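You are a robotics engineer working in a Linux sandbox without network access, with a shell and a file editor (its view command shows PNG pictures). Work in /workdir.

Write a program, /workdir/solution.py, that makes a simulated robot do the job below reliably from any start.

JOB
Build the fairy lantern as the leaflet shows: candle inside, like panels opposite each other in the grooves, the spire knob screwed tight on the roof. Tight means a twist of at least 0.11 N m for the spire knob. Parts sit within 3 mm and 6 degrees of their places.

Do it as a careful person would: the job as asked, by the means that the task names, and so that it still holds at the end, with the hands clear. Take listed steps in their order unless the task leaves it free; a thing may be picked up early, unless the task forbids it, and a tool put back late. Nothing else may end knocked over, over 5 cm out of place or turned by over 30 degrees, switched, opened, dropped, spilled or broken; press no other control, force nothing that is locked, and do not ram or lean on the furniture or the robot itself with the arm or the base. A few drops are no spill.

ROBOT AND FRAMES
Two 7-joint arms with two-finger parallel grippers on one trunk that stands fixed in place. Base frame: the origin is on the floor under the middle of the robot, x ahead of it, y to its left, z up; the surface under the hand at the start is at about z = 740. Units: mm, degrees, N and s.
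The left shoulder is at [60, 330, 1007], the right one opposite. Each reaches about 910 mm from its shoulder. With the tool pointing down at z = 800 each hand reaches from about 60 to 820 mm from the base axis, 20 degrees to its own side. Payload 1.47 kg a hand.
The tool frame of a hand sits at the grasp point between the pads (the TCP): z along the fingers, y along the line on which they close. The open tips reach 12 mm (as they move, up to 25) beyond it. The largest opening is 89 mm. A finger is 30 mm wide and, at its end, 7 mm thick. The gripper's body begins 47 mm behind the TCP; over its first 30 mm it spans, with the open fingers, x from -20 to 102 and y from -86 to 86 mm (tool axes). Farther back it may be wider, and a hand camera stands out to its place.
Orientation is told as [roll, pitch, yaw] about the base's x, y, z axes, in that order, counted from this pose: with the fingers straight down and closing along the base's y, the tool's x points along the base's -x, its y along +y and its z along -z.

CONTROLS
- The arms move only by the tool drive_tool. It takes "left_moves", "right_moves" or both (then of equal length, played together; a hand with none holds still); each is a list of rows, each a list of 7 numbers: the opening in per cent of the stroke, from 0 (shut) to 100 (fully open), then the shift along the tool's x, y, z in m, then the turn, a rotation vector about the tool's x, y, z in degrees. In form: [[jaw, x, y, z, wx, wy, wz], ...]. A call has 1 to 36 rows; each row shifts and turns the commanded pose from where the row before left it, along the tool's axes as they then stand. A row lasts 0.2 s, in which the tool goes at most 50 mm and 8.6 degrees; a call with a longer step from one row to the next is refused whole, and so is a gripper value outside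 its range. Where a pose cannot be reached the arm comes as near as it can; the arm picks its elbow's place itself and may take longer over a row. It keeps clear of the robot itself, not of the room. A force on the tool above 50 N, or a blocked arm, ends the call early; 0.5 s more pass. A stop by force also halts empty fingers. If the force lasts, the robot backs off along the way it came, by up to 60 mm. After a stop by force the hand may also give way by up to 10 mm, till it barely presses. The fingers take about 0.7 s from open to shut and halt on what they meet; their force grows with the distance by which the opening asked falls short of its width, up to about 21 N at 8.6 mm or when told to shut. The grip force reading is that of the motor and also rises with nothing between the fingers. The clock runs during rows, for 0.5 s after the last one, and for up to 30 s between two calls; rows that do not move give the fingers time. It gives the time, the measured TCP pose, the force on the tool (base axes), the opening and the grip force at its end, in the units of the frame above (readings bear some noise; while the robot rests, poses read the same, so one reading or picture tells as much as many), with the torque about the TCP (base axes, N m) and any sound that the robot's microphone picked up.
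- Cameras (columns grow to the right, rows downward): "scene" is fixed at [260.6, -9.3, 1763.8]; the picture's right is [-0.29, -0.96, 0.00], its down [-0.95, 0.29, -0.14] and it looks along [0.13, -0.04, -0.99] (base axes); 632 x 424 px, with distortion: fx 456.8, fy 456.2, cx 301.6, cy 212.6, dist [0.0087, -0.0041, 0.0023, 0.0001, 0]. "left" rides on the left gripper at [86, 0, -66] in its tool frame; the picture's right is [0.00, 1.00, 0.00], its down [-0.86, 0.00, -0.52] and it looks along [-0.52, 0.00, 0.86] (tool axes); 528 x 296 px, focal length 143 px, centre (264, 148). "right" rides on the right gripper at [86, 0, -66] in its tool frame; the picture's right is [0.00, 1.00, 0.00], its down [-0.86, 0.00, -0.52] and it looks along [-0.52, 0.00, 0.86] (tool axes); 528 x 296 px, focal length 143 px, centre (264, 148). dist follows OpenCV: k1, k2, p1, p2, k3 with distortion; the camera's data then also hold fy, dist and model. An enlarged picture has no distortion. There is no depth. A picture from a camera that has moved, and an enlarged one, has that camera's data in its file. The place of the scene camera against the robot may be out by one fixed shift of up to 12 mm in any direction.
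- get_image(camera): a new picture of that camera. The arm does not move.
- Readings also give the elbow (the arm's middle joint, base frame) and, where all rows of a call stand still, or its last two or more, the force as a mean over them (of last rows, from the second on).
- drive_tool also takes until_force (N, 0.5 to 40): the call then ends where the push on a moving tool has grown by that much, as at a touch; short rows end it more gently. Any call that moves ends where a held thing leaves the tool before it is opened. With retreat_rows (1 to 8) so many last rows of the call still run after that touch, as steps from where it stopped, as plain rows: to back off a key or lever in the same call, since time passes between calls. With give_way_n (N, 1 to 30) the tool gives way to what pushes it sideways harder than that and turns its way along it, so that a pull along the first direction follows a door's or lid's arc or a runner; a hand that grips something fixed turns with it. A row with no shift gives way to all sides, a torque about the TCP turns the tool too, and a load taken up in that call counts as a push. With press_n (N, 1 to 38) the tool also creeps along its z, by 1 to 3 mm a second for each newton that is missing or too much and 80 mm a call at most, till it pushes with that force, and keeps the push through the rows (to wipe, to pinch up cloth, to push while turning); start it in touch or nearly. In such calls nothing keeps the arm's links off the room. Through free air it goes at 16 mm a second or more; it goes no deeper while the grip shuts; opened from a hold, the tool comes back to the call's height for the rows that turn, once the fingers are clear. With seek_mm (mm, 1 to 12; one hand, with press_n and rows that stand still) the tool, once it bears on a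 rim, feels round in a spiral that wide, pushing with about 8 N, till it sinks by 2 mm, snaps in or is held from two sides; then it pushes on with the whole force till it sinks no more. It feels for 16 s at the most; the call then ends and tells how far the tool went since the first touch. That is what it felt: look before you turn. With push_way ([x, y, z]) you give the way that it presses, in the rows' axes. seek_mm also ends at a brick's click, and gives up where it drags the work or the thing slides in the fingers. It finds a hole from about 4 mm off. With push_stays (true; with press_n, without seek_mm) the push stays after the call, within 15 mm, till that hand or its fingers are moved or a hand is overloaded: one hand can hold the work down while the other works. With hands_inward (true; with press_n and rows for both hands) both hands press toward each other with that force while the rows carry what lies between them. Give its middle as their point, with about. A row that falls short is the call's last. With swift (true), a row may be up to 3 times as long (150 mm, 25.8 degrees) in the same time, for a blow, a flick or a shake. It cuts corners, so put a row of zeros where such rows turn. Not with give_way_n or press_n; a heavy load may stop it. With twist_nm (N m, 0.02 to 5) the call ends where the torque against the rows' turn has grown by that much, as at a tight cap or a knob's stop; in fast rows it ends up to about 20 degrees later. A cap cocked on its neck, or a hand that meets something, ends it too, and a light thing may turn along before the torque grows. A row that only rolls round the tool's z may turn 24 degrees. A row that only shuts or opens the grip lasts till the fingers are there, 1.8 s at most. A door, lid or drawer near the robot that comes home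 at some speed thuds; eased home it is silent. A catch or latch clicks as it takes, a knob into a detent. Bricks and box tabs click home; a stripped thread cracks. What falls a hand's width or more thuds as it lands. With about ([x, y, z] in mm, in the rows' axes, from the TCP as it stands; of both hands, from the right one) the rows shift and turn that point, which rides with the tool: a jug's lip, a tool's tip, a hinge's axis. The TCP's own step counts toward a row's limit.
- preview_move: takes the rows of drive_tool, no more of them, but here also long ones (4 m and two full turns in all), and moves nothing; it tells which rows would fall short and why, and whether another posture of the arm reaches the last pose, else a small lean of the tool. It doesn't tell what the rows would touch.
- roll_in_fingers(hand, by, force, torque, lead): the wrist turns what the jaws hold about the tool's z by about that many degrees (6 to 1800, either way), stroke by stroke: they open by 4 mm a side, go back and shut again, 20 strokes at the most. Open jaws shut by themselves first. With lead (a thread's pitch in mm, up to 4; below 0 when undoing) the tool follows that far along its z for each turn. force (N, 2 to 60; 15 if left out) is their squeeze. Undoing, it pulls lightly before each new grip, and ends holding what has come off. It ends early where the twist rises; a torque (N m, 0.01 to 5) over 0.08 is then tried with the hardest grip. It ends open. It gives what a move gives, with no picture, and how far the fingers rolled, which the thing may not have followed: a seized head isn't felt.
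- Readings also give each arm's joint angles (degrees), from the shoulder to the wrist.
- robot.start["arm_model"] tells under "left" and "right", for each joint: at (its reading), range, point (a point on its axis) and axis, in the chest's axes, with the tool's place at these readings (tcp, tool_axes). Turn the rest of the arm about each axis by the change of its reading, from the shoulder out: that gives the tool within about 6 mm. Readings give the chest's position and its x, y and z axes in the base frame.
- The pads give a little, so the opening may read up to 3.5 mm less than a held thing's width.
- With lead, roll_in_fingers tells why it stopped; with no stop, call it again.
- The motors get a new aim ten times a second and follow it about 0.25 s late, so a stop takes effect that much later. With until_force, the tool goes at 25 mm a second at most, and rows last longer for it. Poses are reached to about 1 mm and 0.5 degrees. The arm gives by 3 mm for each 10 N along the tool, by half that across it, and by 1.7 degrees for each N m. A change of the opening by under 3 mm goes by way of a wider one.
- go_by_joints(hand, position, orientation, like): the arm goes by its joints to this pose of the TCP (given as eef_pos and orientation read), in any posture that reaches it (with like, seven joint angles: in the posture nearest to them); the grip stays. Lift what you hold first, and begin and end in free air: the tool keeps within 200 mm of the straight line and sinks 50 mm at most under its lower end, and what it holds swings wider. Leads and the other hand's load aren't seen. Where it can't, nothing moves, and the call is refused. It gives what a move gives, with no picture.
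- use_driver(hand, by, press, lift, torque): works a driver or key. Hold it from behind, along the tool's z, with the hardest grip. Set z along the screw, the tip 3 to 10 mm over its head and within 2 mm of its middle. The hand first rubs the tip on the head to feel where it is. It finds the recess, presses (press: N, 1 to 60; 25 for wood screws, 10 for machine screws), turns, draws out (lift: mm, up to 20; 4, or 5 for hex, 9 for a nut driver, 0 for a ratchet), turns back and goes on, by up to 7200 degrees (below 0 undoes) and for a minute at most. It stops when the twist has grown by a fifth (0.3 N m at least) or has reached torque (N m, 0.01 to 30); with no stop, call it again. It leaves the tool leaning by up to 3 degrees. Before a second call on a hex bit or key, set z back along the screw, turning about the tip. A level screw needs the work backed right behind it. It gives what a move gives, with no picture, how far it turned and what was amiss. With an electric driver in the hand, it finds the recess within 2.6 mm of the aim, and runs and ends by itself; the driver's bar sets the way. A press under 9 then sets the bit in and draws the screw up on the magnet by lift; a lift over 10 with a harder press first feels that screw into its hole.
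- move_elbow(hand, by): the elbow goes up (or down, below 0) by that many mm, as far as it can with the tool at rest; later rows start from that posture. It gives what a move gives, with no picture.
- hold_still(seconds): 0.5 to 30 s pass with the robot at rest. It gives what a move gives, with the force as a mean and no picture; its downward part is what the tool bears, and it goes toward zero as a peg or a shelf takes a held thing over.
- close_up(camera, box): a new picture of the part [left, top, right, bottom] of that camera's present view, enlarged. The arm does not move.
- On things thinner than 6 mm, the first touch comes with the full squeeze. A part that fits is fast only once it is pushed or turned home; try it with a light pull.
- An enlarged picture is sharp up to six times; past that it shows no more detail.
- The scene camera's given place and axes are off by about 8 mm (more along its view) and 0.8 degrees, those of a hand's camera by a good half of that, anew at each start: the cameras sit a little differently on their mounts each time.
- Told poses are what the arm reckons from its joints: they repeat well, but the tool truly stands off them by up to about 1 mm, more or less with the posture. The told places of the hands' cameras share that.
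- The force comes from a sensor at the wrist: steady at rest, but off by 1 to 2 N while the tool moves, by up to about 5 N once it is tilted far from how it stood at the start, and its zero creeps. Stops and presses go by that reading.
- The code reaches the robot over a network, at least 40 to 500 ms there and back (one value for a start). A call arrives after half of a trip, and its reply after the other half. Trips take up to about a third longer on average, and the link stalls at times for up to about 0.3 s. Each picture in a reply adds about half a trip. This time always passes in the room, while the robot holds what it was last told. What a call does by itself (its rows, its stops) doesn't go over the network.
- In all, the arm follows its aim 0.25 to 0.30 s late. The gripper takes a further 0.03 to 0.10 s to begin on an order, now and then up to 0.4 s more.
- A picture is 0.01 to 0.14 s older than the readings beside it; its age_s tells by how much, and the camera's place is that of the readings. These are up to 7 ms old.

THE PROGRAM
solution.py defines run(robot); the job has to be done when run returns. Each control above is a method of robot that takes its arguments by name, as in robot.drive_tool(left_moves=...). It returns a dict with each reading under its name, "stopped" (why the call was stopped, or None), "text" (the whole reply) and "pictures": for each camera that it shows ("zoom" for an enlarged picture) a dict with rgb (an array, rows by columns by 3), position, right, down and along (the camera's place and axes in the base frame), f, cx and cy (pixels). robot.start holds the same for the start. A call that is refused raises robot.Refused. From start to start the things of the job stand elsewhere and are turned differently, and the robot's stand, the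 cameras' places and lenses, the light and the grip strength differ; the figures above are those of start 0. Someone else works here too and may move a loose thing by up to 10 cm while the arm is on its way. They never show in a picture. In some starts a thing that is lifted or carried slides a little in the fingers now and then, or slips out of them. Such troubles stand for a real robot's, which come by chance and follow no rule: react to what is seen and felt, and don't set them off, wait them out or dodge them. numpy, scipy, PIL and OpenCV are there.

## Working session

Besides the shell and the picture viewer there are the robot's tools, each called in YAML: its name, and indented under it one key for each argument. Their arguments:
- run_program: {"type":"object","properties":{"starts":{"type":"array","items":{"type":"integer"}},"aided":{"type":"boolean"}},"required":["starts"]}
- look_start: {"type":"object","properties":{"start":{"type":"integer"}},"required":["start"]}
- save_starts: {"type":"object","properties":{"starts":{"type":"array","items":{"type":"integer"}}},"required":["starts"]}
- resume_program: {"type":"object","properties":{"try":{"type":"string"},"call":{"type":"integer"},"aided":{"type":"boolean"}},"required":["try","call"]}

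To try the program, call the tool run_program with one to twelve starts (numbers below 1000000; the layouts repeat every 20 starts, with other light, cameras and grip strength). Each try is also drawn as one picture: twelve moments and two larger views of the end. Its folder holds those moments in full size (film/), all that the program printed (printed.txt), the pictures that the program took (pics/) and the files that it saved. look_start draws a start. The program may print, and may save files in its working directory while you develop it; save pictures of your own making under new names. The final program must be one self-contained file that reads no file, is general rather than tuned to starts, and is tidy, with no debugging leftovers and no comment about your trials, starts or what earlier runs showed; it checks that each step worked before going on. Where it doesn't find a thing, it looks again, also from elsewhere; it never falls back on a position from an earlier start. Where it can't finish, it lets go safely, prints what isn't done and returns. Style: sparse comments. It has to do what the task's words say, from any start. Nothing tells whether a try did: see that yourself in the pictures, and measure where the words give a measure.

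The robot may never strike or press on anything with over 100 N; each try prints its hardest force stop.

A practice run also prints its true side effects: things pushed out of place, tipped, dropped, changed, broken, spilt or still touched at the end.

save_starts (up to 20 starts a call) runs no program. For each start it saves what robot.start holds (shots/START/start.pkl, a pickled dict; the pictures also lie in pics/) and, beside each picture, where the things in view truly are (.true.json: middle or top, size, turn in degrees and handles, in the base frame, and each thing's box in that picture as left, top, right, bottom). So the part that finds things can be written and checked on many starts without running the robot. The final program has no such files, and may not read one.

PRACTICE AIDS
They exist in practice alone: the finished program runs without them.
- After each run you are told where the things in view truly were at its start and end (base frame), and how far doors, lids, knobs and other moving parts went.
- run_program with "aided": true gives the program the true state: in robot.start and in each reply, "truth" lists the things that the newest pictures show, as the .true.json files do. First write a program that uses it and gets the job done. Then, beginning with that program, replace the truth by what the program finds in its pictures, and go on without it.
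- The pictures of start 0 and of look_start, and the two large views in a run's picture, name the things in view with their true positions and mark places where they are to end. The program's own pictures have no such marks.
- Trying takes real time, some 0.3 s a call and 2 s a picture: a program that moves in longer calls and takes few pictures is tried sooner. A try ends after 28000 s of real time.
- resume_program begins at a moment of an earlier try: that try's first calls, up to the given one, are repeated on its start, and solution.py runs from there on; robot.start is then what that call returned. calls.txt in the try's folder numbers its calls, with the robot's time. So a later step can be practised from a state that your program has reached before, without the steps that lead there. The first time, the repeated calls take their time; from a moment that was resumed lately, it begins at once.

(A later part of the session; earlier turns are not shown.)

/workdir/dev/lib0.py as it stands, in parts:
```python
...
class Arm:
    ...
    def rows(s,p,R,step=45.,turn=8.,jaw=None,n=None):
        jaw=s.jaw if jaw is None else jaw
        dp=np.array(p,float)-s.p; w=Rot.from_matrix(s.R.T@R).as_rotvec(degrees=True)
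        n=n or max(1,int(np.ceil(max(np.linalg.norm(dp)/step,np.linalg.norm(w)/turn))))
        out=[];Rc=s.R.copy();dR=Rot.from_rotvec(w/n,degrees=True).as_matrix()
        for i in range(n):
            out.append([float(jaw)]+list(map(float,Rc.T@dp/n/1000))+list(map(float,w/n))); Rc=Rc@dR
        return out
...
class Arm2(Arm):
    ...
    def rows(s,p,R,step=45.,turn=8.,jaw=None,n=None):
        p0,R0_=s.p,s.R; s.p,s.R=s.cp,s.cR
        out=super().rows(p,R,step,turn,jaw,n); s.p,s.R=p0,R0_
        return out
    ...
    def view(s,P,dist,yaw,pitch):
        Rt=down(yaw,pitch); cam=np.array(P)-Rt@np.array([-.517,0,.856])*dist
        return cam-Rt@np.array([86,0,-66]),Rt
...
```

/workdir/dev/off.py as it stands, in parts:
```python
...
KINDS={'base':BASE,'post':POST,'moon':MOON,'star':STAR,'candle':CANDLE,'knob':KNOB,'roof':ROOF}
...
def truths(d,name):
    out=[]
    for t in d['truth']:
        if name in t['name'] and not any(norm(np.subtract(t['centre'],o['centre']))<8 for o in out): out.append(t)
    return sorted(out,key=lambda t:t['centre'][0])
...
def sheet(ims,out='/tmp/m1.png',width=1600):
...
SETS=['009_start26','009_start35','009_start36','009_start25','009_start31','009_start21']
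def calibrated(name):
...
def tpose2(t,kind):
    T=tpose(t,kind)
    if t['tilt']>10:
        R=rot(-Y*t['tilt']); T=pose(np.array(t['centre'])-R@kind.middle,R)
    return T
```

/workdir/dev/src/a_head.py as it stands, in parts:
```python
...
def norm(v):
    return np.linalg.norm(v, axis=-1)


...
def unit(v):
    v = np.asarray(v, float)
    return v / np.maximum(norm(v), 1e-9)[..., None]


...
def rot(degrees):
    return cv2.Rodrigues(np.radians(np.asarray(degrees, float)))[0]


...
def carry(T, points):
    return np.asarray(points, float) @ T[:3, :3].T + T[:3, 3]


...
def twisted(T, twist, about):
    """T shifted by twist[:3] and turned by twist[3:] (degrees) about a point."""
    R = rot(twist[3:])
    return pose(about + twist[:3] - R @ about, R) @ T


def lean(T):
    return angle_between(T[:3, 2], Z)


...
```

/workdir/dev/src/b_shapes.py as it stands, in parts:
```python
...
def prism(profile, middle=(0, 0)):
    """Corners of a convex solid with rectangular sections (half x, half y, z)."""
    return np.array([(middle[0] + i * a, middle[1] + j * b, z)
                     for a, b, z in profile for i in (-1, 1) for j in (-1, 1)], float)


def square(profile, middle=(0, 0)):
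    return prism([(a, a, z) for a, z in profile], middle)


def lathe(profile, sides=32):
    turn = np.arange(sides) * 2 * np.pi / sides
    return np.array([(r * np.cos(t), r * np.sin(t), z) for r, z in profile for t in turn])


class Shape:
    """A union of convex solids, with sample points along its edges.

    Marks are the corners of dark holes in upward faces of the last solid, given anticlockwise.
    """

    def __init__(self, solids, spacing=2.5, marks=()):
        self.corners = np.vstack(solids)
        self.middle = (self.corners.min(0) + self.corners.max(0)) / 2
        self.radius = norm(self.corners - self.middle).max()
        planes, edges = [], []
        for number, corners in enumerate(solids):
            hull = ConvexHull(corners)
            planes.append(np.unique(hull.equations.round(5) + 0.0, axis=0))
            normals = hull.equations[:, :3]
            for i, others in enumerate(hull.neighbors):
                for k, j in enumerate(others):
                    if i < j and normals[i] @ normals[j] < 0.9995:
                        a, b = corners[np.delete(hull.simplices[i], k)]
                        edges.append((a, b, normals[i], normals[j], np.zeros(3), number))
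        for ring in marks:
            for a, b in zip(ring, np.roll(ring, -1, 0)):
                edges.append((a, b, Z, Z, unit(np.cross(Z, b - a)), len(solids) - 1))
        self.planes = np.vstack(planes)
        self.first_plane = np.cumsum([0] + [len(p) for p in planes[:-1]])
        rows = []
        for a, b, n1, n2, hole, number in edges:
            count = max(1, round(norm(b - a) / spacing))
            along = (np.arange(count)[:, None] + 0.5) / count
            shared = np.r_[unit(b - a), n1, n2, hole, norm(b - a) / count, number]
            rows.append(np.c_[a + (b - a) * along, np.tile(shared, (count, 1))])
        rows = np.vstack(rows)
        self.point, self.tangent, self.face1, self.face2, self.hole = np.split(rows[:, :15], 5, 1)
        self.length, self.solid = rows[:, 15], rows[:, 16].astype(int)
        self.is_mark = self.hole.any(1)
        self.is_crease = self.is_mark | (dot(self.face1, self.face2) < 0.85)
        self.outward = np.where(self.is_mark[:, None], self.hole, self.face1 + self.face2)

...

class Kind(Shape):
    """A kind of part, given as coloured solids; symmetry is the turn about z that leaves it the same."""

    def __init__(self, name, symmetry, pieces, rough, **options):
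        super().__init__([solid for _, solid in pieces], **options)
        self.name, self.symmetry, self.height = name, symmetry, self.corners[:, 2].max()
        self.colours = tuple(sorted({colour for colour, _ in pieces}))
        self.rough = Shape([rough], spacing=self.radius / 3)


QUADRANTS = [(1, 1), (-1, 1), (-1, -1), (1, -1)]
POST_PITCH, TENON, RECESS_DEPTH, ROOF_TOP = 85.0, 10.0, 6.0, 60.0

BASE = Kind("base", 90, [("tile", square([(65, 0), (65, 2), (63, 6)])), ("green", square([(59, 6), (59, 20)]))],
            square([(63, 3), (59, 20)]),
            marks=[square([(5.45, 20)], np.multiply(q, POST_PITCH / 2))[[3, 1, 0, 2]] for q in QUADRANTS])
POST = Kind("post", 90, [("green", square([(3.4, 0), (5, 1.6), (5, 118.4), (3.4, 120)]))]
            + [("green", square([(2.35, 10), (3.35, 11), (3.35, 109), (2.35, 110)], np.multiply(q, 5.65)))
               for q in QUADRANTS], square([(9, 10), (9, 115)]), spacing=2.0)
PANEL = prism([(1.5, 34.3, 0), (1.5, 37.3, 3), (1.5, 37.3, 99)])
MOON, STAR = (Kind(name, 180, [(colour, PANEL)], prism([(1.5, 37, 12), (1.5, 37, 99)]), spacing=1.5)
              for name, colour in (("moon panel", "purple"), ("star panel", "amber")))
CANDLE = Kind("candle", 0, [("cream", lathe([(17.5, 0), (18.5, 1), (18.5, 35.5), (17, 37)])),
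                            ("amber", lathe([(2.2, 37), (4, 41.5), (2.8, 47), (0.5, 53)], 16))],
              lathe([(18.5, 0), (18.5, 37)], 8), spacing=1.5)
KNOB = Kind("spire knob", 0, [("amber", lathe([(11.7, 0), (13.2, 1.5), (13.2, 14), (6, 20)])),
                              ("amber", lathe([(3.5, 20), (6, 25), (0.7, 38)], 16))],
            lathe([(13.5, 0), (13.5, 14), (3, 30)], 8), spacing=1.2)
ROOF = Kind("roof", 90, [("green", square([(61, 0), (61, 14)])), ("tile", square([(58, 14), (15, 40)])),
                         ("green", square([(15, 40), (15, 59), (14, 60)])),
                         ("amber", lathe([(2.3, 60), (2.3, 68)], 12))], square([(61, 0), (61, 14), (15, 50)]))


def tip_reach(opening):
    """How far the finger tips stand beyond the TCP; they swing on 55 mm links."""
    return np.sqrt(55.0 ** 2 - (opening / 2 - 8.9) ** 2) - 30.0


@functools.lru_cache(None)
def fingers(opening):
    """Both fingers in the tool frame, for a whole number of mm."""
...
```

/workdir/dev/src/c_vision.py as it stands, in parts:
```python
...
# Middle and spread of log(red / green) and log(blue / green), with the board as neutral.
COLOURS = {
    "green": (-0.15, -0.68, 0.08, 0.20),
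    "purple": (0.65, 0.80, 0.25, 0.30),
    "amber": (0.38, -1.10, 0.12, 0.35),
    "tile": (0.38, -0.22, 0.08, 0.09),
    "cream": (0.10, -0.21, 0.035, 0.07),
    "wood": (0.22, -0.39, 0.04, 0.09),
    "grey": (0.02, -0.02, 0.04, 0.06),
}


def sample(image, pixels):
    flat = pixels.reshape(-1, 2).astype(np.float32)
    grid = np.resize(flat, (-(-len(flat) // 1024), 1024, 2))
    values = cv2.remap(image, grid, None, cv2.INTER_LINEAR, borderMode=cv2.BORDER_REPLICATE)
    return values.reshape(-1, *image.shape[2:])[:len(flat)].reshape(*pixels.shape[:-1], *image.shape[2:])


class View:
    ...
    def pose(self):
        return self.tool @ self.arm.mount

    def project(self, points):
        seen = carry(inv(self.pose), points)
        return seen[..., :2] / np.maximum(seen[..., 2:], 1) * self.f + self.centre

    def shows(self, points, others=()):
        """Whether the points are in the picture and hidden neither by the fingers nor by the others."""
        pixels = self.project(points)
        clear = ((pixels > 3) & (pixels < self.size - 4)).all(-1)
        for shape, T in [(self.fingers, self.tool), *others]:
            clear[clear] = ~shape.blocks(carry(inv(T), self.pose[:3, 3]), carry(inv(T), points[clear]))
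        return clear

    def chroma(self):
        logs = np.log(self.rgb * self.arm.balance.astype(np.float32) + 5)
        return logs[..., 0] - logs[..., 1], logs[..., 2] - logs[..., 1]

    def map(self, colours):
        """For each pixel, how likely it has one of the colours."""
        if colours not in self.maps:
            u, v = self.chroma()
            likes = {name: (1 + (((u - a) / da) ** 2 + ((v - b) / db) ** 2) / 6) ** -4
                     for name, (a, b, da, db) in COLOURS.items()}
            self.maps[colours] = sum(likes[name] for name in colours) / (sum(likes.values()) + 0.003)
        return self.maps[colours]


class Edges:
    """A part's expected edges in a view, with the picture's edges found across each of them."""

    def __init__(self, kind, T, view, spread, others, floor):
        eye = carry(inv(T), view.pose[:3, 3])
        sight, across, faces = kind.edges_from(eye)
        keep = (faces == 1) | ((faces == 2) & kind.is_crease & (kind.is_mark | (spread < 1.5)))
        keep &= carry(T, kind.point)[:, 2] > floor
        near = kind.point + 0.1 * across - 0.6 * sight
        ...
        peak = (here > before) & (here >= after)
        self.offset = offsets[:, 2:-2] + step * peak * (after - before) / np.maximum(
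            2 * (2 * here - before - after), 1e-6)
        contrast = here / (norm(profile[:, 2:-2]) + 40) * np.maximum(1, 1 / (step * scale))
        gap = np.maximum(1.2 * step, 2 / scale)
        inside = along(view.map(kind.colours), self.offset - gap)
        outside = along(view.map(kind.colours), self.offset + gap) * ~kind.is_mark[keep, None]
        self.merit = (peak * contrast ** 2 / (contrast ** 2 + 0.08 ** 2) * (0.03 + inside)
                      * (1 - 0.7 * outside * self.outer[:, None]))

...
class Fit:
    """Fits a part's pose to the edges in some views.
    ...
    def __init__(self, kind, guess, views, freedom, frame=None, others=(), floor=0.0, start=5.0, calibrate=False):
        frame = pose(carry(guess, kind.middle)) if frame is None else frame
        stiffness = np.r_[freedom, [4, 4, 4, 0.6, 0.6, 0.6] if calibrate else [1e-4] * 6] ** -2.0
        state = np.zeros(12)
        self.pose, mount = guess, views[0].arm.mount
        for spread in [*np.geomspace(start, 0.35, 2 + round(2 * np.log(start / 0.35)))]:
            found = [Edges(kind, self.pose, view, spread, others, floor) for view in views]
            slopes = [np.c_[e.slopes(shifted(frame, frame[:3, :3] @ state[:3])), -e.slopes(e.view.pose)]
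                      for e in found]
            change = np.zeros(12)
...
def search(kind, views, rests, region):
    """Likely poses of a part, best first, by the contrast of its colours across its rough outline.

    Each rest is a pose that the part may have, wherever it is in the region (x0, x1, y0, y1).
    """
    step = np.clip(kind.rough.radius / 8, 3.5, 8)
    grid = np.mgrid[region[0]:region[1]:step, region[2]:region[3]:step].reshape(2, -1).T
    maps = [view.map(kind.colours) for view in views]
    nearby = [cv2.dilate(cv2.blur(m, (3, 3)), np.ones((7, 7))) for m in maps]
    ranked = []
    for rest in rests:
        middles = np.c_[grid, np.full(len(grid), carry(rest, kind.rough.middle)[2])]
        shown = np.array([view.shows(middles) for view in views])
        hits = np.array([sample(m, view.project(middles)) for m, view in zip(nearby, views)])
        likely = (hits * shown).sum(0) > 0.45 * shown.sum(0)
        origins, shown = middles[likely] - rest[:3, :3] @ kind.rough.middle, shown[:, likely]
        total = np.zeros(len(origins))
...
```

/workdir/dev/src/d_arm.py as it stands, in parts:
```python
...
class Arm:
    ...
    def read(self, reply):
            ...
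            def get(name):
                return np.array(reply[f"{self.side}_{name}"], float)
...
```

View /tmp/m1.png

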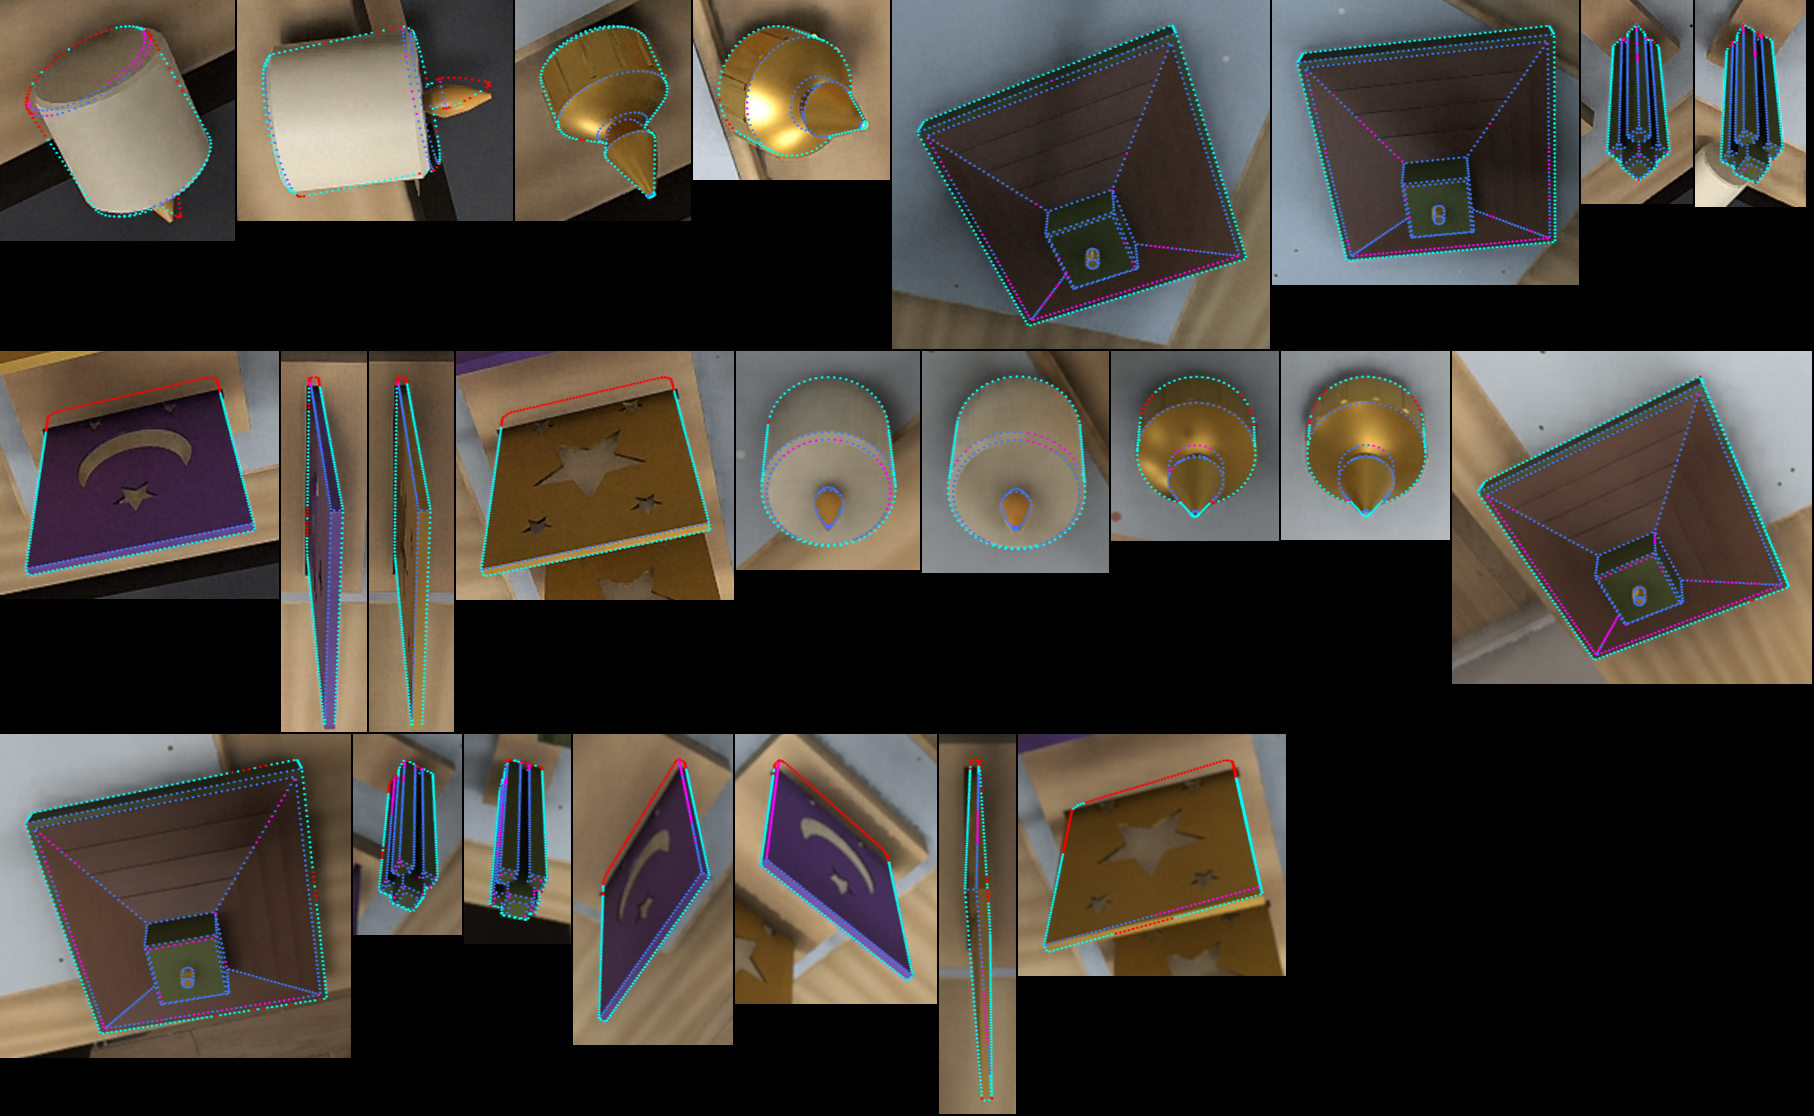

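```bash
cd /workdir; cat > /tmp/t6.py <<'E'
exec(open('/workdir/dev/off.py').read())
C={k:[] for k in('green','post','purple','amber','knob','tile','cream','wood','rack','grey')}
rng=np.random.default_rng(0)
for name in SETS:
    d,arms,V,out,T0=calibrated(name); B=out['left'].pose
    parts=[(KINDS[n],tpose2(t,KINDS[n])) for n in KINDS for t in truths(d,n)]
    def grab(v,P,cls,others=()):
        ok=v.shows(P,others); 
        if ok.any():
            u,w=v.chroma(); px=v.project(P[ok]); C[cls].append(np.c_[sample(u,px),sample(w,px),sample(v.rgb,px).mean(1)])
    for n,cls in (('candle','cream'),('knob','knob'),('roof','tile'),('post','post'),('moon','purple'),('star','amber')):
        K=KINDS[n]; t=truths(d,n)[0 if n!='star' else -1]; vs=[v for v in V if v.tag==n]
        G=tpose2(t,K); F=Fit(K,G,vs,[10,10,10,10,10,10],floor=770 if n in('moon','star') else 764 if n=='post' else 0,start=3)
        U=rng.uniform(-1,1,(300,3))
        P={'candle':U*(10,10,14)+(0,0,18),'knob':U*(8,8,6)+(0,0,8),'roof':U*(20,8,0)+(0,48,20),'post':U*(5,5,40)+(0,0,70)}.get(n)
        if P is None: P=np.r_[U[:150]*(0,3,35)+(0,32,58),U[150:]*(.5,30,0)+(0,0,99)]
        for v in vs: grab(v,carry(F.pose,P),cls)
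    for v in V:
        U=rng.uniform(-1,1,(60,3))
        if v.tag=='cal': grab(v,carry(B,U*(30,8,0)+(0,35,20)),'green')
        if v.tag=='survey':
            grab(v,B[:3,3]+U*(15,300,0)+(-200,0,-11),'wood',parts); grab(v,B[:3,3]+U*(120,30,0)+(0,-390,-11),'wood',parts) if 0 else 0
            grab(v,B[:3,3]+U*(110,25,0)+(-10,262,18),'rack',parts)
            grab(v,B[:3,3]+U*(130,200,0)+(-10,-100,0),'grey',parts)
im=np.full((900,1000,3),255,np.uint8)
col=dict(green=(0,200,0),post=(0,90,0),purple=(150,0,200),amber=(255,140,0),knob=(200,200,0),tile=(150,60,40),cream=(0,190,255),wood=(255,0,0),rack=(255,0,255),grey=(90,90,90))
def xy(u,v): return int(300+u*600),int(330-v*280)
for k,c in C.items():
    c=np.vstack(c); print(k,len(c),'u',np.percentile(c[:,0],[3,25,50,75,97]),'v',np.percentile(c[:,1],[3,25,50,75,97]),'L',np.percentile(c[:,2],[3,50,97]))
    for u,v,_ in c[rng.permutation(len(c))[:900]]: cv2.circle(im,xy(u,v),1,col[k],-1)
for g in np.arange(-2,2,.2):
    cv2.putText(im,f'{g:.1f}',(xy(g,0)[0],12),0,.4,(0,0,0)); cv2.putText(im,f'{g:.1f}',(0,xy(0,g)[1]),0,.4,(0,0,0))
cv2.imwrite('/tmp/m1.png',im[...,::-1])
E
python3 /tmp/t6.py
```

```text
green 4320 u [-0.05 -0.04 -0.03 -0.03 -0.02] v [-0.49 -0.45 -0.42 -0.36 -0.32] L [ 50.28  76.78 119.24]
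post 3600 u [-0.07 -0.03 -0.01  0.02  0.07] v [-0.7  -0.59 -0.53 -0.48 -0.37] L [ 4.01 35.2  54.77]
purple 3600 u [0.3  0.34 0.39 0.42 0.55] v [0.16 0.4  0.5  0.54 0.62] L [ 47.37  77.65 149.23]
amber 3600 u [0.26 0.27 0.29 0.35 0.41] v [-0.97 -0.88 -0.7  -0.65 -0.51] L [ 54.52  97.52 180.17]
knob 3600 u [0.21 0.29 0.32 0.33 0.39] v [-1.03 -0.89 -0.85 -0.81 -0.68] L [ 54.36  84.8  177.99]
tile 3600 u [0.05 0.31 0.35 0.36 0.38] v [-0.4  -0.27 -0.25 -0.23 -0.16] L [28.94 50.58 72.27]
cream 3600 u [0.08 0.09 0.09 0.11 0.24] v [-0.37 -0.2  -0.17 -0.16 -0.14] L [ 86.24 149.48 209.84]
wood 871 u [0.18 0.19 0.2  0.21 0.23] v [-0.35 -0.32 -0.3  -0.29 -0.25] L [ 99.79 151.7  189.55]
rack 482 u [0.18 0.2  0.21 0.24 0.31] v [-0.54 -0.31 -0.28 -0.24 -0.19] L [ 60.76 141.11 198.07]
grey 641 u [-0.01 -0.   -0.    0.    0.01] v [-0.01 -0.    0.    0.    0.01] L [123.75 182.2  220.68]
```

View /tmp/m1.png

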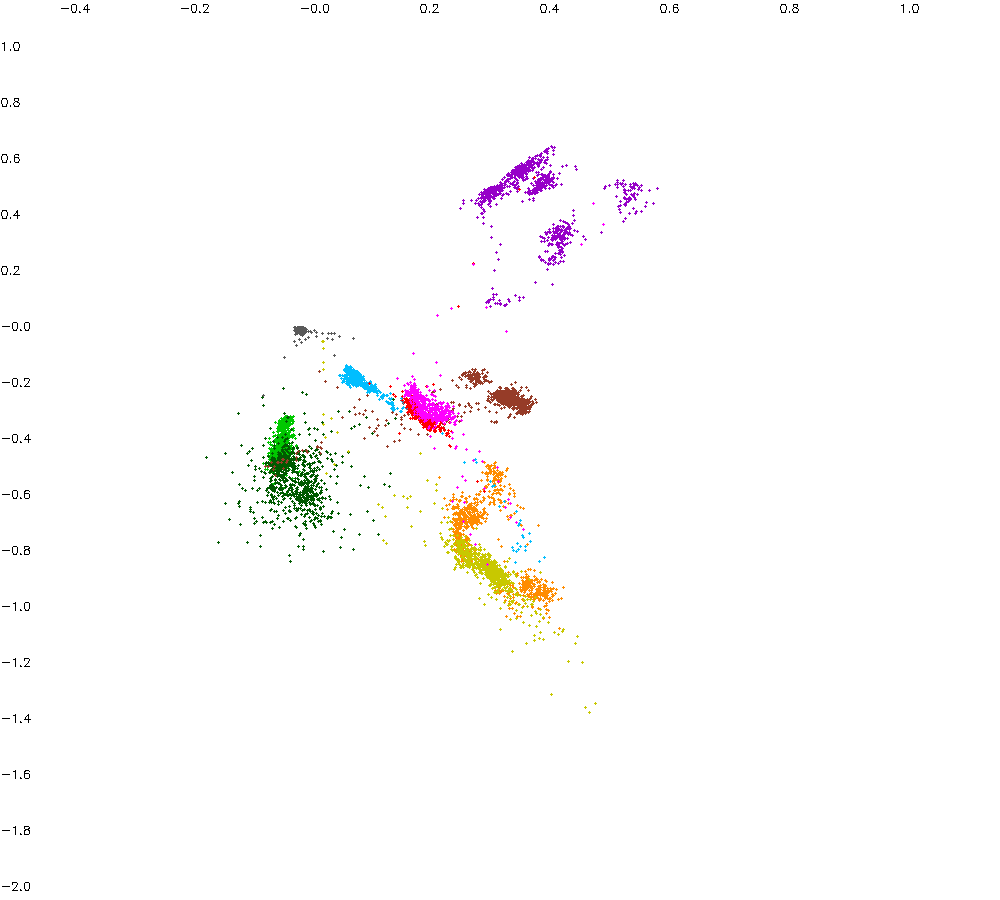

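```bash
cd /workdir; python3 - <<'E'
s=open('dev/src/c_vision.py').read()
a=s.index('COLOURS = {');b=s.index('def sample')
s=s[:a]+'''COLOURS = {
    "green": (-0.02, -0.48, 0.045, 0.12),
    "purple": (0.39, 0.45, 0.10, 0.18),
    "amber": (0.32, -0.82, 0.06, 0.16),
    "tile": (0.35, -0.24, 0.04, 0.06),
    "cream": (0.10, -0.18, 0.025, 0.045),
    "wood": (0.21, -0.31, 0.03, 0.055),
    "grey": (0.01, -0.01, 0.03, 0.05),
}


'''+s[b:]
s=s.replace("frame = pose(carry(guess, kind.middle)) if frame is None else frame","frame = guess @ pose(kind.middle) if frame is None else frame")
s=s.replace("(1 - 0.7 * outside * self.outer[:, None])","(1 - 0.8 * outside * self.outer[:, None])")
open('dev/src/c_vision.py','w').write(s)
E
cat > /tmp/t7.py <<'E'
exec(open('/workdir/dev/off.py').read())
def rests(K,bz):
    zs=[bz+2] if K in(POST,MOON,STAR) else [bz] if K in (BASE,ROOF) else [740,bz]
    step={BASE:10,ROOF:10,POST:30,MOON:12,STAR:12}.get(K,400)
    return [pose((0,0,z),rot(Z*y)) for z in zs for y in range(0,K.symmetry or 1,step)]
for name in SETS:
    d,arms,V,out,T0=calibrated(name); B=out['left'].pose
    sv=[v for v in V if v.tag=='survey']; print(name)
    for n,K in KINDS.items():
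        t=time.time(); c=search(K,sv,rests(K,751),(120,780,-600,520)); dt=time.time()-t
        tr=truths(d,n); s=''
        for sc,T in c[:len(tr)+3]:
            F=Fit(K,T,sv,[8,8,4,3,3,10 if K.symmetry else .01],floor=770 if n in('moon','star') else 764 if n=='post' else 0)
            e=min(norm(carry(T,K.middle)-x['centre']) for x in tr); e2=min(norm(carry(F.pose,K.middle)-x['centre']) for x in tr)
            s+=f" | {sc:.2f} {F.score:.2f} "+(f"e{e:.0f}>{e2:.0f}" if e<22 else f"X{carry(T,K.middle)[:2].round().astype(int)}")
        print(f'  {n:6} {dt:.1f}s',s)
E
python3 /tmp/t7.py
```

```text
009_start26Traceback (most recent call last):
  File "/tmp/t7.py", line 13, in <module>
    F=Fit(K,T,sv,[8,8,4,3,3,10 if K.symmetry else .01],floor=770 if n in('moon','star') else 764 if n=='post' else 0)
  File "c_vision", line 129, in __init__
  File "c_vision", line 90, in __init__
  File "c_vision", line 88, in along
  File "c_vision", line 20, in sample
cv2.error: OpenCV(4.12.0) /io/opencv/modules/imgproc/src/imgwarp.cpp:1703: error: (-215:Assertion failed) !_map1.empty() in function 'remap'
```

```bash
cd /workdir; python3 - <<'E'
s=open('dev/src/c_vision.py').read()
s=s.replace("grid = np.resize(flat, (-(-len(flat) // 1024), 1024, 2))","grid = np.resize(flat, (len(flat) // 1024 + 1, 1024, 2))")
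open('dev/src/c_vision.py','w').write(s)
E
python3 /tmp/t7.py
```

```text
009_start26
  base   0.7s  | 0.56 0.66 e6>2 | 0.55 0.33 X[ 472 -152] | 0.30 0.36 X[ 584 -448] | 0.30 0.30 X[400  56]
  post   0.3s  | 0.72 0.75 e2>2 | 0.72 0.68 e1>1 | 0.64 0.73 e5>3 | 0.62 0.66 e3>1 | 0.41 0.35 X[ 485 -424] | 0.36 0.25 X[ 471 -154] | 0.34 0.40 X[626 -26]
  moon   0.6s  | 0.74 0.87 e4>2 | 0.57 0.84 e4>2 | 0.32 0.36 X[613 493] | 0.31 0.32 X[577 507] | 0.30 0.40 X[270 371]
  star   0.6s  | 0.55 0.84 e5>2 | 0.44 0.75 e6>4 | 0.37 0.43 e19>18 | 0.36 0.41 e19>22 | 0.33 0.40 X[420 385]
  candle 0.8s  | 0.31 0.35 X[ 648 -194] | 0.28 0.36 e20>18 | 0.25 0.30 X[404 317] | 0.24 0.35 X[617  -8]
  knob   0.3s  | 0.48 0.61 e12>9 | 0.30 0.34 X[648 -44] | 0.27 0.26 X[ 701 -148] | 0.21 0.21 X[ 673 -124]
  roof   0.8s  | 0.63 0.67 X[392  88] | 0.62 0.69 e2>1 | 0.31 0.66 X[392  64] | 0.29 0.29 X[ 704 -136]
009_start35
  base   0.6s  | 0.69 0.74 e3>2 | 0.48 0.34 X[ 552 -168] | 0.35 0.23 X[ 664 -528] | 0.30 0.21 X[ 552 -128]
  post   0.2s  | 0.76 0.68 e2>3 | 0.75 0.83 e2>1 | 0.71 0.61 e5>3 | 0.70 0.64 e4>3 | 0.39 0.22 X[ 552 -168] | 0.35 0.14 X[ 539 -188] | 0.32 0.33 X[674  -6]
  moon   0.7s  | 0.71 0.86 e4>2 | 0.46 0.83 e5>1 | 0.39 0.31 X[584 428] | 0.38 0.39 X[327 271] | 0.32 0.21 X[548 428]
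  star   0.5s  | 0.63 0.80 e3>2 | 0.59 0.84 e4>1 | 0.33 0.33 X[470 278] | 0.33 0.29 X[470 221] | 0.32 0.31 X[398 221]
  candle 0.6s  | 0.47 0.60 e9>7 | 0.28 0.30 X[ 698 -176] | 0.26 0.36 X[379 250] | 0.24 0.33 X[ 211 -512]
  knob   0.3s  | 0.62 0.81 e2>2 | 0.32 0.37 X[ 680 -484] | 0.31 0.44 X[704 -22] | 0.30 0.33 X[456 250]
  roof   0.7s  | 0.76 0.66 X[448 -16] | 0.63 0.71 e1>2 | 0.31 0.30 X[ 664 -536] | 0.31 0.31 X[472 -16]
009_start36
  base   0.5s  | 0.67 0.64 e8>1 | 0.53 0.39 X[ 616 -360] | 0.29 0.18 e16>9 | 0.27 0.27 X[ 704 -568]
  post   0.2s  | 0.71 0.75 e3>2 | 0.70 0.84 e4>1 | 0.68 0.54 e4>3 | 0.65 0.64 e4>3 | 0.42 0.26 X[ 505 -168] | 0.35 0.26 X[498 -67] | 0.33 0.49 X[ 755 -222]
  moon   0.8s  | 0.73 0.87 e3>1 | 0.65 0.88 e5>1 | 0.37 0.37 X[427 121] | 0.36 0.22 X[ 763 -207] | 0.33 0.40 X[634 428]
  star   0.5s  | 0.70 0.85 e5>1 | 0.68 0.85 e4>1 | 0.33 0.34 X[498 114] | 0.33 0.31 X[570 178] | 0.33 0.84 e18>1
  candle 0.6s  | 0.33 0.38 e21>22 | 0.29 0.23 X[ 365 -254] | 0.28 0.35 X[ 309 -554] | 0.28 0.45 X[778  -2]
  knob   0.3s  | 0.62 0.57 e10>9 | 0.20 0.27 X[494 177] | 0.19 0.19 X[617 142] | 0.18 0.24 X[589 110]
  roof   0.5s  | 0.73 0.61 X[ 552 -112] | 0.55 0.68 e5>3 | 0.29 0.35 X[ 608 -392] | 0.28 0.37 X[544 -88]
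009_start25
  base   0.5s  | 0.59 0.55 e1>3 | 0.46 0.31 X[ 408 -360] | 0.31 0.38 X[544 -88] | 0.26 0.30 X[ 696 -520]
  post   0.1s  | 0.74 0.54 e2>4 | 0.71 0.71 e1>1 | 0.71 0.58 e2>4 | 0.69 0.61 e1>3 | 0.48 0.31 X[ 404 -364] | 0.27 0.18 X[ 424 -343] | 0.27 0.21 X[505 -13]
  moon   0.8s  | 0.72 0.86 e3>1 | 0.70 0.86 e5>1 | 0.37 0.39 X[427 171] | 0.36 0.38 X[634 485] | 0.33 0.26 X[656 478]
  star   0.4s  | 0.70 0.83 e4>2 | 0.70 0.80 e3>2 | 0.41 0.36 X[498 171] | 0.36 0.29 X[498 228] | 0.32 0.35 X[570 171]
  candle 0.6s  | 0.60 0.67 e4>4 | 0.26 0.34 X[ 309 -534] | 0.23 0.26 X[526 166] | 0.22 0.18 X[ 404 -114]
  knob   0.3s  | 0.61 0.73 e0>1 | 0.26 0.30 X[498 191] | 0.21 0.25 X[596 163] | 0.21 0.20 X[575 194]
  roof   0.5s  | 0.67 0.66 X[544 -64] | 0.49 0.56 e1>3 | 0.33 0.35 X[544 -88] | 0.29 0.25 X[544 -24]
009_start31
  base   0.5s  | 0.62 0.67 e6>3 | 0.50 0.37 X[ 344 -424] | 0.26 0.30 X[440 -80] | 0.25 0.24 X[ 416 -120]
  post   0.2s  | 0.71 0.52 e4>3 | 0.70 0.85 e3>2 | 0.67 0.66 e5>3 | 0.63 0.64 e3>1 | 0.53 0.50 X[ 343 -418] | 0.35 0.39 X[ 498 -168] | 0.30 0.29 X[ 606 -532]
  moon   0.9s  | 0.71 0.86 e3>1 | 0.51 0.85 e6>2 | 0.38 0.34 X[327 121] | 0.37 0.41 X[327 178] | 0.31 0.38 X[591 471]
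  star   0.4s  | 0.62 0.76 e3>1 | 0.57 0.81 e5>1 | 0.32 0.28 X[398 121] | 0.31 0.29 X[463 107] | 0.30 0.80 e18>1
  candle 0.7s  | 0.30 0.46 e2>2 | 0.27 0.33 X[673 -33] | 0.26 0.29 X[382 177] | 0.24 0.30 X[382 132]
  knob   0.3s  | 0.61 0.77 e0>3 | 0.28 0.25 X[ 743 -306] | 0.28 0.53 X[ 680 -586] | 0.25 0.25 X[456 184]
  roof   0.6s  | 0.68 0.58 X[ 448 -112] | 0.56 0.61 e2>4 | 0.30 0.31 X[ 424 -112] | 0.29 0.28 X[ 472 -112]
009_start21
  base   0.5s  | 0.59 0.75 e3>2 | 0.58 0.46 X[632 -64] | 0.33 0.45 X[632 -88] | 0.32 0.47 e21>11
  post   0.2s  | 0.71 0.86 e2>1 | 0.69 0.84 e1>2 | 0.62 0.84 e4>1 | 0.56 0.84 e1>1 | 0.39 0.22 X[ 755 -357] | 0.28 0.23 X[633 -67] | 0.27 0.33 X[ 653 -485]
  moon   0.6s  | 0.75 0.88 e3>3 | 0.67 0.89 e5>1 | 0.43 0.65 X[748 507] | 0.34 0.39 X[427 321] | 0.33 0.39 X[756   0]
  star   0.4s  | 0.61 0.83 e10>1 | 0.52 0.81 e4>2 | 0.32 0.39 X[570 321] | 0.31 0.38 X[498 385] | 0.31 0.49 X[563 371]
  candle 0.7s  | 0.46 0.72 e1>2 | 0.29 0.40 X[ 309 -481] | 0.28 0.29 X[362 104] | 0.26 0.34 X[ 750 -194]
  knob   0.2s  | 0.73 0.80 e0>1 | 0.26 0.35 X[778 -44] | 0.25 0.16 X[628 390] | 0.23 0.21 X[578 373]
  roof   0.6s  | 0.68 0.79 X[544  88] | 0.56 0.79 e5>1 | 0.37 0.43 X[544  64] | 0.30 0.42 X[544 112]
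```

```bash
cd /workdir; cat > /tmp/t8.py <<'E'
exec(open('/workdir/dev/off.py').read())
ims=[]
for name in ('009_start31','009_start26','009_start36','009_start21'):
    d,arms,V,out,T0=calibrated(name)
    c=np.array(truths(d,'candle')[0]['centre'])
    for v in [v for v in V if v.tag=='survey' and v.shows(c[None])[0]][:4]:
        p=v.project(c).astype(int); a=np.clip(p-35,0,v.size-70)
        cut=lambda im:cv2.resize(im[a[1]:a[1]+70,a[0]:a[0]+70],None,fx=3,fy=3,interpolation=cv2.INTER_NEAREST)
        m=np.dstack([v.map(('amber',)),v.map(('cream',)),v.map(('grey',))])
        ims.append(np.hstack([cut(v.raw),cut((m*255).astype(np.uint8))]))
        print(name,v.side,v.raw[p[1],p[0]],end='; ')
sheet(ims,width=1700)
E
python3 /tmp/t8.py
```

```text
009_start31 right [166 129  82]; 009_start31 right [255 244 214]; 009_start26 left [228 219 197]; 009_start26 left [244 235 215]; 009_start26 left [224 212 191]; 009_start26 right [178 180 167]; 009_start36 left [253 240 202]; 009_start36 right [221 218 189]; 009_start36 right [211 208 182]; 009_start21 left [231 223 195]; 009_start21 right [186 145  86]; 
```

View /tmp/m1.png

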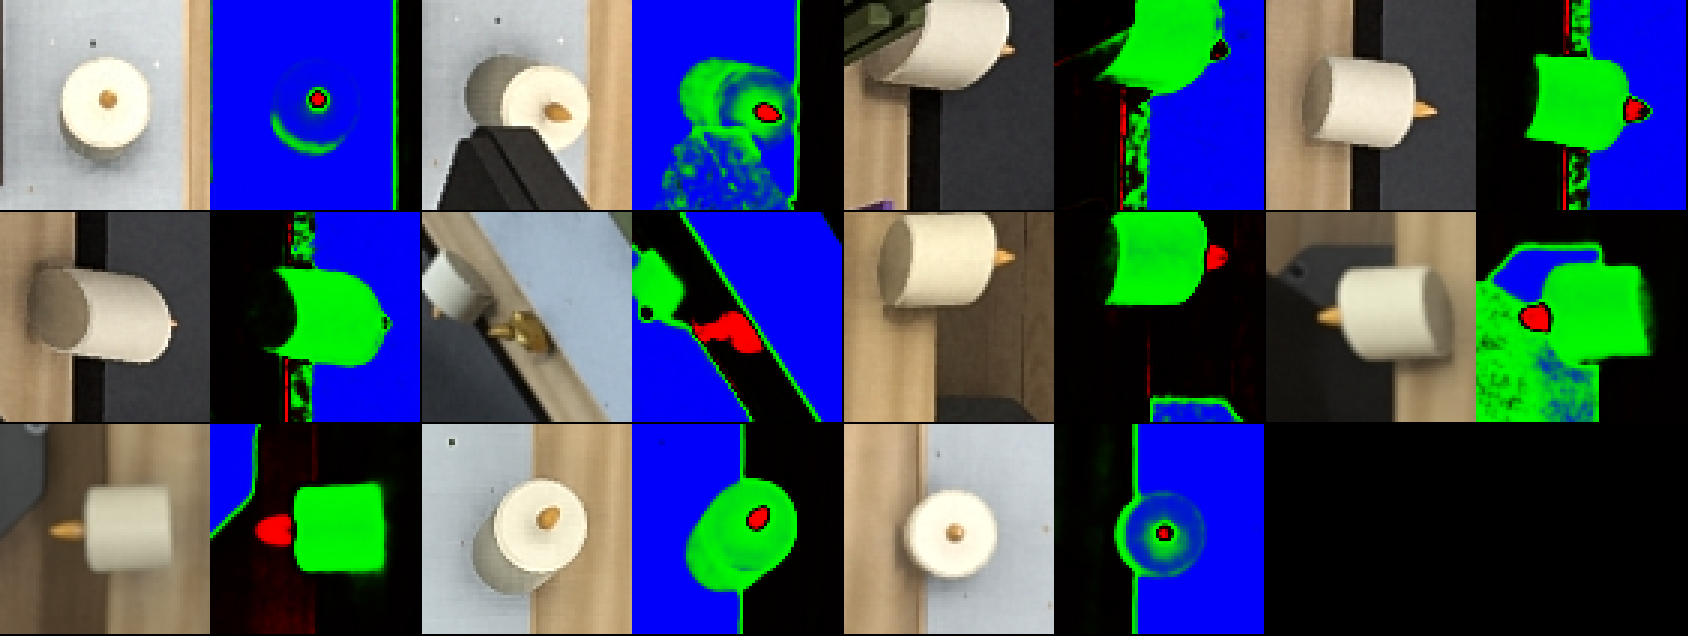

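```bash
cd /workdir; python3 - <<'E'
s=open('dev/src/c_vision.py').read()
a=s.index('    def chroma(self):');b=s.index('class Edges')
s=s[:a]+'''    def chroma(self):
        logs = np.log(self.rgb * self.arm.balance.astype(np.float32) + 5)
        return logs[..., 0] - logs[..., 1], logs[..., 2] - logs[..., 1]

    def map(self, colours):
        """For each pixel, how likely it has one of the colours."""
        key = colours, tuple(self.arm.balance)
        if key not in self.maps:
            u, v = self.chroma()
            likes = {name: (1 + (((u - a) / da) ** 2 + ((v - b) / db) ** 2) / 6) ** -4
                     for name, (a, b, da, db) in COLOURS.items()}
            likes["cream"] *= np.clip((self.rgb[..., 0] - 45) / 40, 0, 1) ** 2
            likes["glare"] = 5 * np.clip((self.rgb[..., 0] - 238) / 12, 0, 1) * np.clip((u - v - 0.03) / 0.04, 0, 1)
            self.maps[key] = sum(likes[name] for name in colours) / (sum(likes.values()) + 0.003)
        return self.maps[key]


'''+s[b:]
s=s.replace("maps = [view.map(kind.colours) for view in views]","maps = [view.map(kind.main_colours) for view in views]")
s=s.replace("nearby = [cv2.dilate(cv2.blur(m, (3, 3)), np.ones((7, 7))) for m in maps]","nearby = [cv2.dilate(cv2.blur(m, (3, 3)), np.ones((int(2 * step),) * 2)) for m in maps]")
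open('dev/src/c_vision.py','w').write(s)
s=open('dev/src/b_shapes.py').read()
a=s.index('class Kind');b=s.index('def tip_reach')
s=s[:a]+'''class Kind(Shape):
    """A kind of part.

    Symmetry is the turn about z that leaves it the same, 0 if it is round. The rough solid and the
    main colours are what a search looks for.
    """

    def __init__(self, name, symmetry, solids, rough, main_colours, other_colours=(), **options):
        super().__init__(solids, **options)
        self.name, self.symmetry, self.height = name, symmetry, self.corners[:, 2].max()
        self.main_colours, self.colours = main_colours, main_colours + other_colours
        self.rough = Shape([rough], spacing=self.radius / 3)


QUADRANTS = np.array([(1, 1), (-1, 1), (-1, -1), (1, -1)])
POST_PITCH, TENON, RECESS_DEPTH, ROOF_TOP = 85.0, 10.0, 6.0, 60.0

BASE = Kind("base", 90, [square([(65, 0), (65, 2), (63, 6)]), square([(59, 6), (59, 20)])],
            square([(59, 6), (59, 20)]), ("green",), ("tile",),
            marks=[np.c_[q * POST_PITCH / 2 + QUADRANTS * 5.45, [20] * 4] for q in QUADRANTS])
POST = Kind("post", 90,
            [square([(3.4, 0), (5, 1.6), (5, 118.4), (3.4, 120)])]
            + [square([(2.35, 10), (3.35, 11), (3.35, 109), (2.35, 110)], q * 5.65) for q in QUADRANTS],
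            square([(9, 10), (9, 115)]), ("green",), spacing=2.0)
MOON, STAR = (Kind(name, 180, [prism([(1.5, 34.3, 0), (1.5, 37.3, 3), (1.5, 37.3, 99)])],
                   prism([(1.5, 37, 12), (1.5, 37, 99)]), (colour,), spacing=1.5)
              for name, colour in (("moon panel", "purple"), ("star panel", "amber")))
CANDLE = Kind("candle", 0,
              [lathe([(17.5, 0), (18.5, 1), (18.5, 35.5), (17, 37)]),
               lathe([(2.2, 37), (4, 41.5), (2.8, 47), (0.5, 53)], 16)],
              lathe([(18.5, 0), (18.5, 37)], 8), ("cream", "glare"), ("amber",), spacing=1.5)
KNOB = Kind("spire knob", 0,
            [lathe([(11.7, 0), (13.2, 1.5), (13.2, 14), (6, 20)]), lathe([(3.5, 20), (6, 25), (0.7, 38)], 16)],
            lathe([(13.5, 0), (13.5, 14), (3, 30)], 8), ("amber",), ("glare",), spacing=1.2)
ROOF = Kind("roof", 90,
            [square([(61, 0), (61, 14)]), square([(58, 14), (15, 40)]), square([(15, 40), (15, 59), (14, 60)]),
             lathe([(2.3, 60), (2.3, 68)], 12)],
            square([(58, 14), (15, 40)]), ("tile",), ("green", "amber"))


'''+s[b:]
s=s.replace("for number, corners in enumerate(solids):","for corners in solids:").replace("np.zeros(3), number))","np.zeros(3)))").replace("unit(np.cross(Z, b - a)), len(solids) - 1))","unit(np.cross(Z, b - a))))")
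s=s.replace("for a, b, n1, n2, hole, number in edges:","for a, b, n1, n2, hole in edges:").replace("norm(b - a) / count, number]","norm(b - a) / count]").replace("self.length, self.solid = rows[:, 15], rows[:, 16].astype(int)","self.length = rows[:, 15]").replace("upward faces of the last solid,","upward faces,")
open('dev/src/b_shapes.py','w').write(s)
E
cat > /tmp/t9.py <<'E'
exec(open('/workdir/dev/off.py').read())
rng=np.random.default_rng(1)
res={}
for name in SETS:
    d,arms,V,out,T0=calibrated(name)
    parts=[(KINDS[n],tpose2(t,KINDS[n])) for n in KINDS for t in truths(d,n)]
    line=name
    for n in ('candle','knob','roof','post','moon','star'):
        K=KINDS[n]; t=truths(d,n)[0 if n!='star' else -1]; vs=[v for v in V if v.tag==n]
        G=tpose2(t,K); fl=770 if n in('moon','star') else 764 if n=='post' else 0
        oth=[p for p in parts if norm(p[1][:3,3]-G[:3,3])>1]
        fs=[]; t0=time.time()
        for i in range(10):
            a=10 if not K.symmetry else 2
            g=twisted(G,rng.normal(size=6)*(3,3,3,a,a,a*2),carry(G,K.middle))
            fs.append(Fit(K,g,vs,[10,10,10,20,20,20 if K.symmetry else .01],floor=fl,others=oth))
        dt=(time.time()-t0)/10
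        b=max(fs,key=lambda f:f.score)
        err=np.array([norm(carry(f.pose,[[0,0,0],[0,0,K.height]])-carry(b.pose,[[0,0,0],[0,0,K.height]])).max() for f in fs])
        bad=[round(f.score,2) for f,e in zip(fs,err) if e>1]
        line+=f" | {n} {b.score:.2f} l{lean(b.pose):.0f} {np.array(bad) if bad else ''}"
        res.setdefault(n,[]).append(dt)
    print(line)
print({k:round(np.mean(v),2) for k,v in res.items()})
E
python3 /tmp/t9.py
```

```text
009_start26 | candle 0.71 l92  | knob 0.82 l35  | roof 0.83 l0  | post 0.86 l0  | moon 0.88 l4 [0.74 0.74] | star 0.85 l4 [0.72 0.72 0.72]
009_start35 | candle 0.82 l18  | knob 0.77 l1  | roof 0.77 l0  | post 0.86 l0  | moon 0.89 l3  | star 0.85 l3 [0.72]
009_start36 | candle 0.73 l87 [0.69 0.68 0.69 0.68 0.67 0.31] | knob 0.82 l35  | roof 0.79 l0  | post 0.84 l0  | moon 0.89 l3  | star 0.84 l3 [0.69 0.69]
009_start25 | candle 0.77 l1  | knob 0.75 l1  | roof 0.77 l0  | post 0.83 l0  | moon 0.88 l3  | star 0.83 l3 [0.77 0.77 0.77]
009_start31 | candle 0.81 l1  | knob 0.77 l0  | roof 0.80 l0  | post 0.85 l0  | moon 0.89 l3  | star 0.85 l4 [0.75 0.75 0.75 0.75 0.74 0.74 0.75]
009_start21 | candle 0.85 l1  | knob 0.83 l0  | roof 0.80 l0  | post 0.87 l0  | moon 0.89 l3  | star 0.85 l3 [0.76 0.76 0.76 0.76 0.76]
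{'candle': np.float64(0.04), 'knob': np.float64(0.04), 'roof': np.float64(0.08), 'post': np.float64(0.06), 'moon': np.float64(0.04), 'star': np.float64(0.04)}
```

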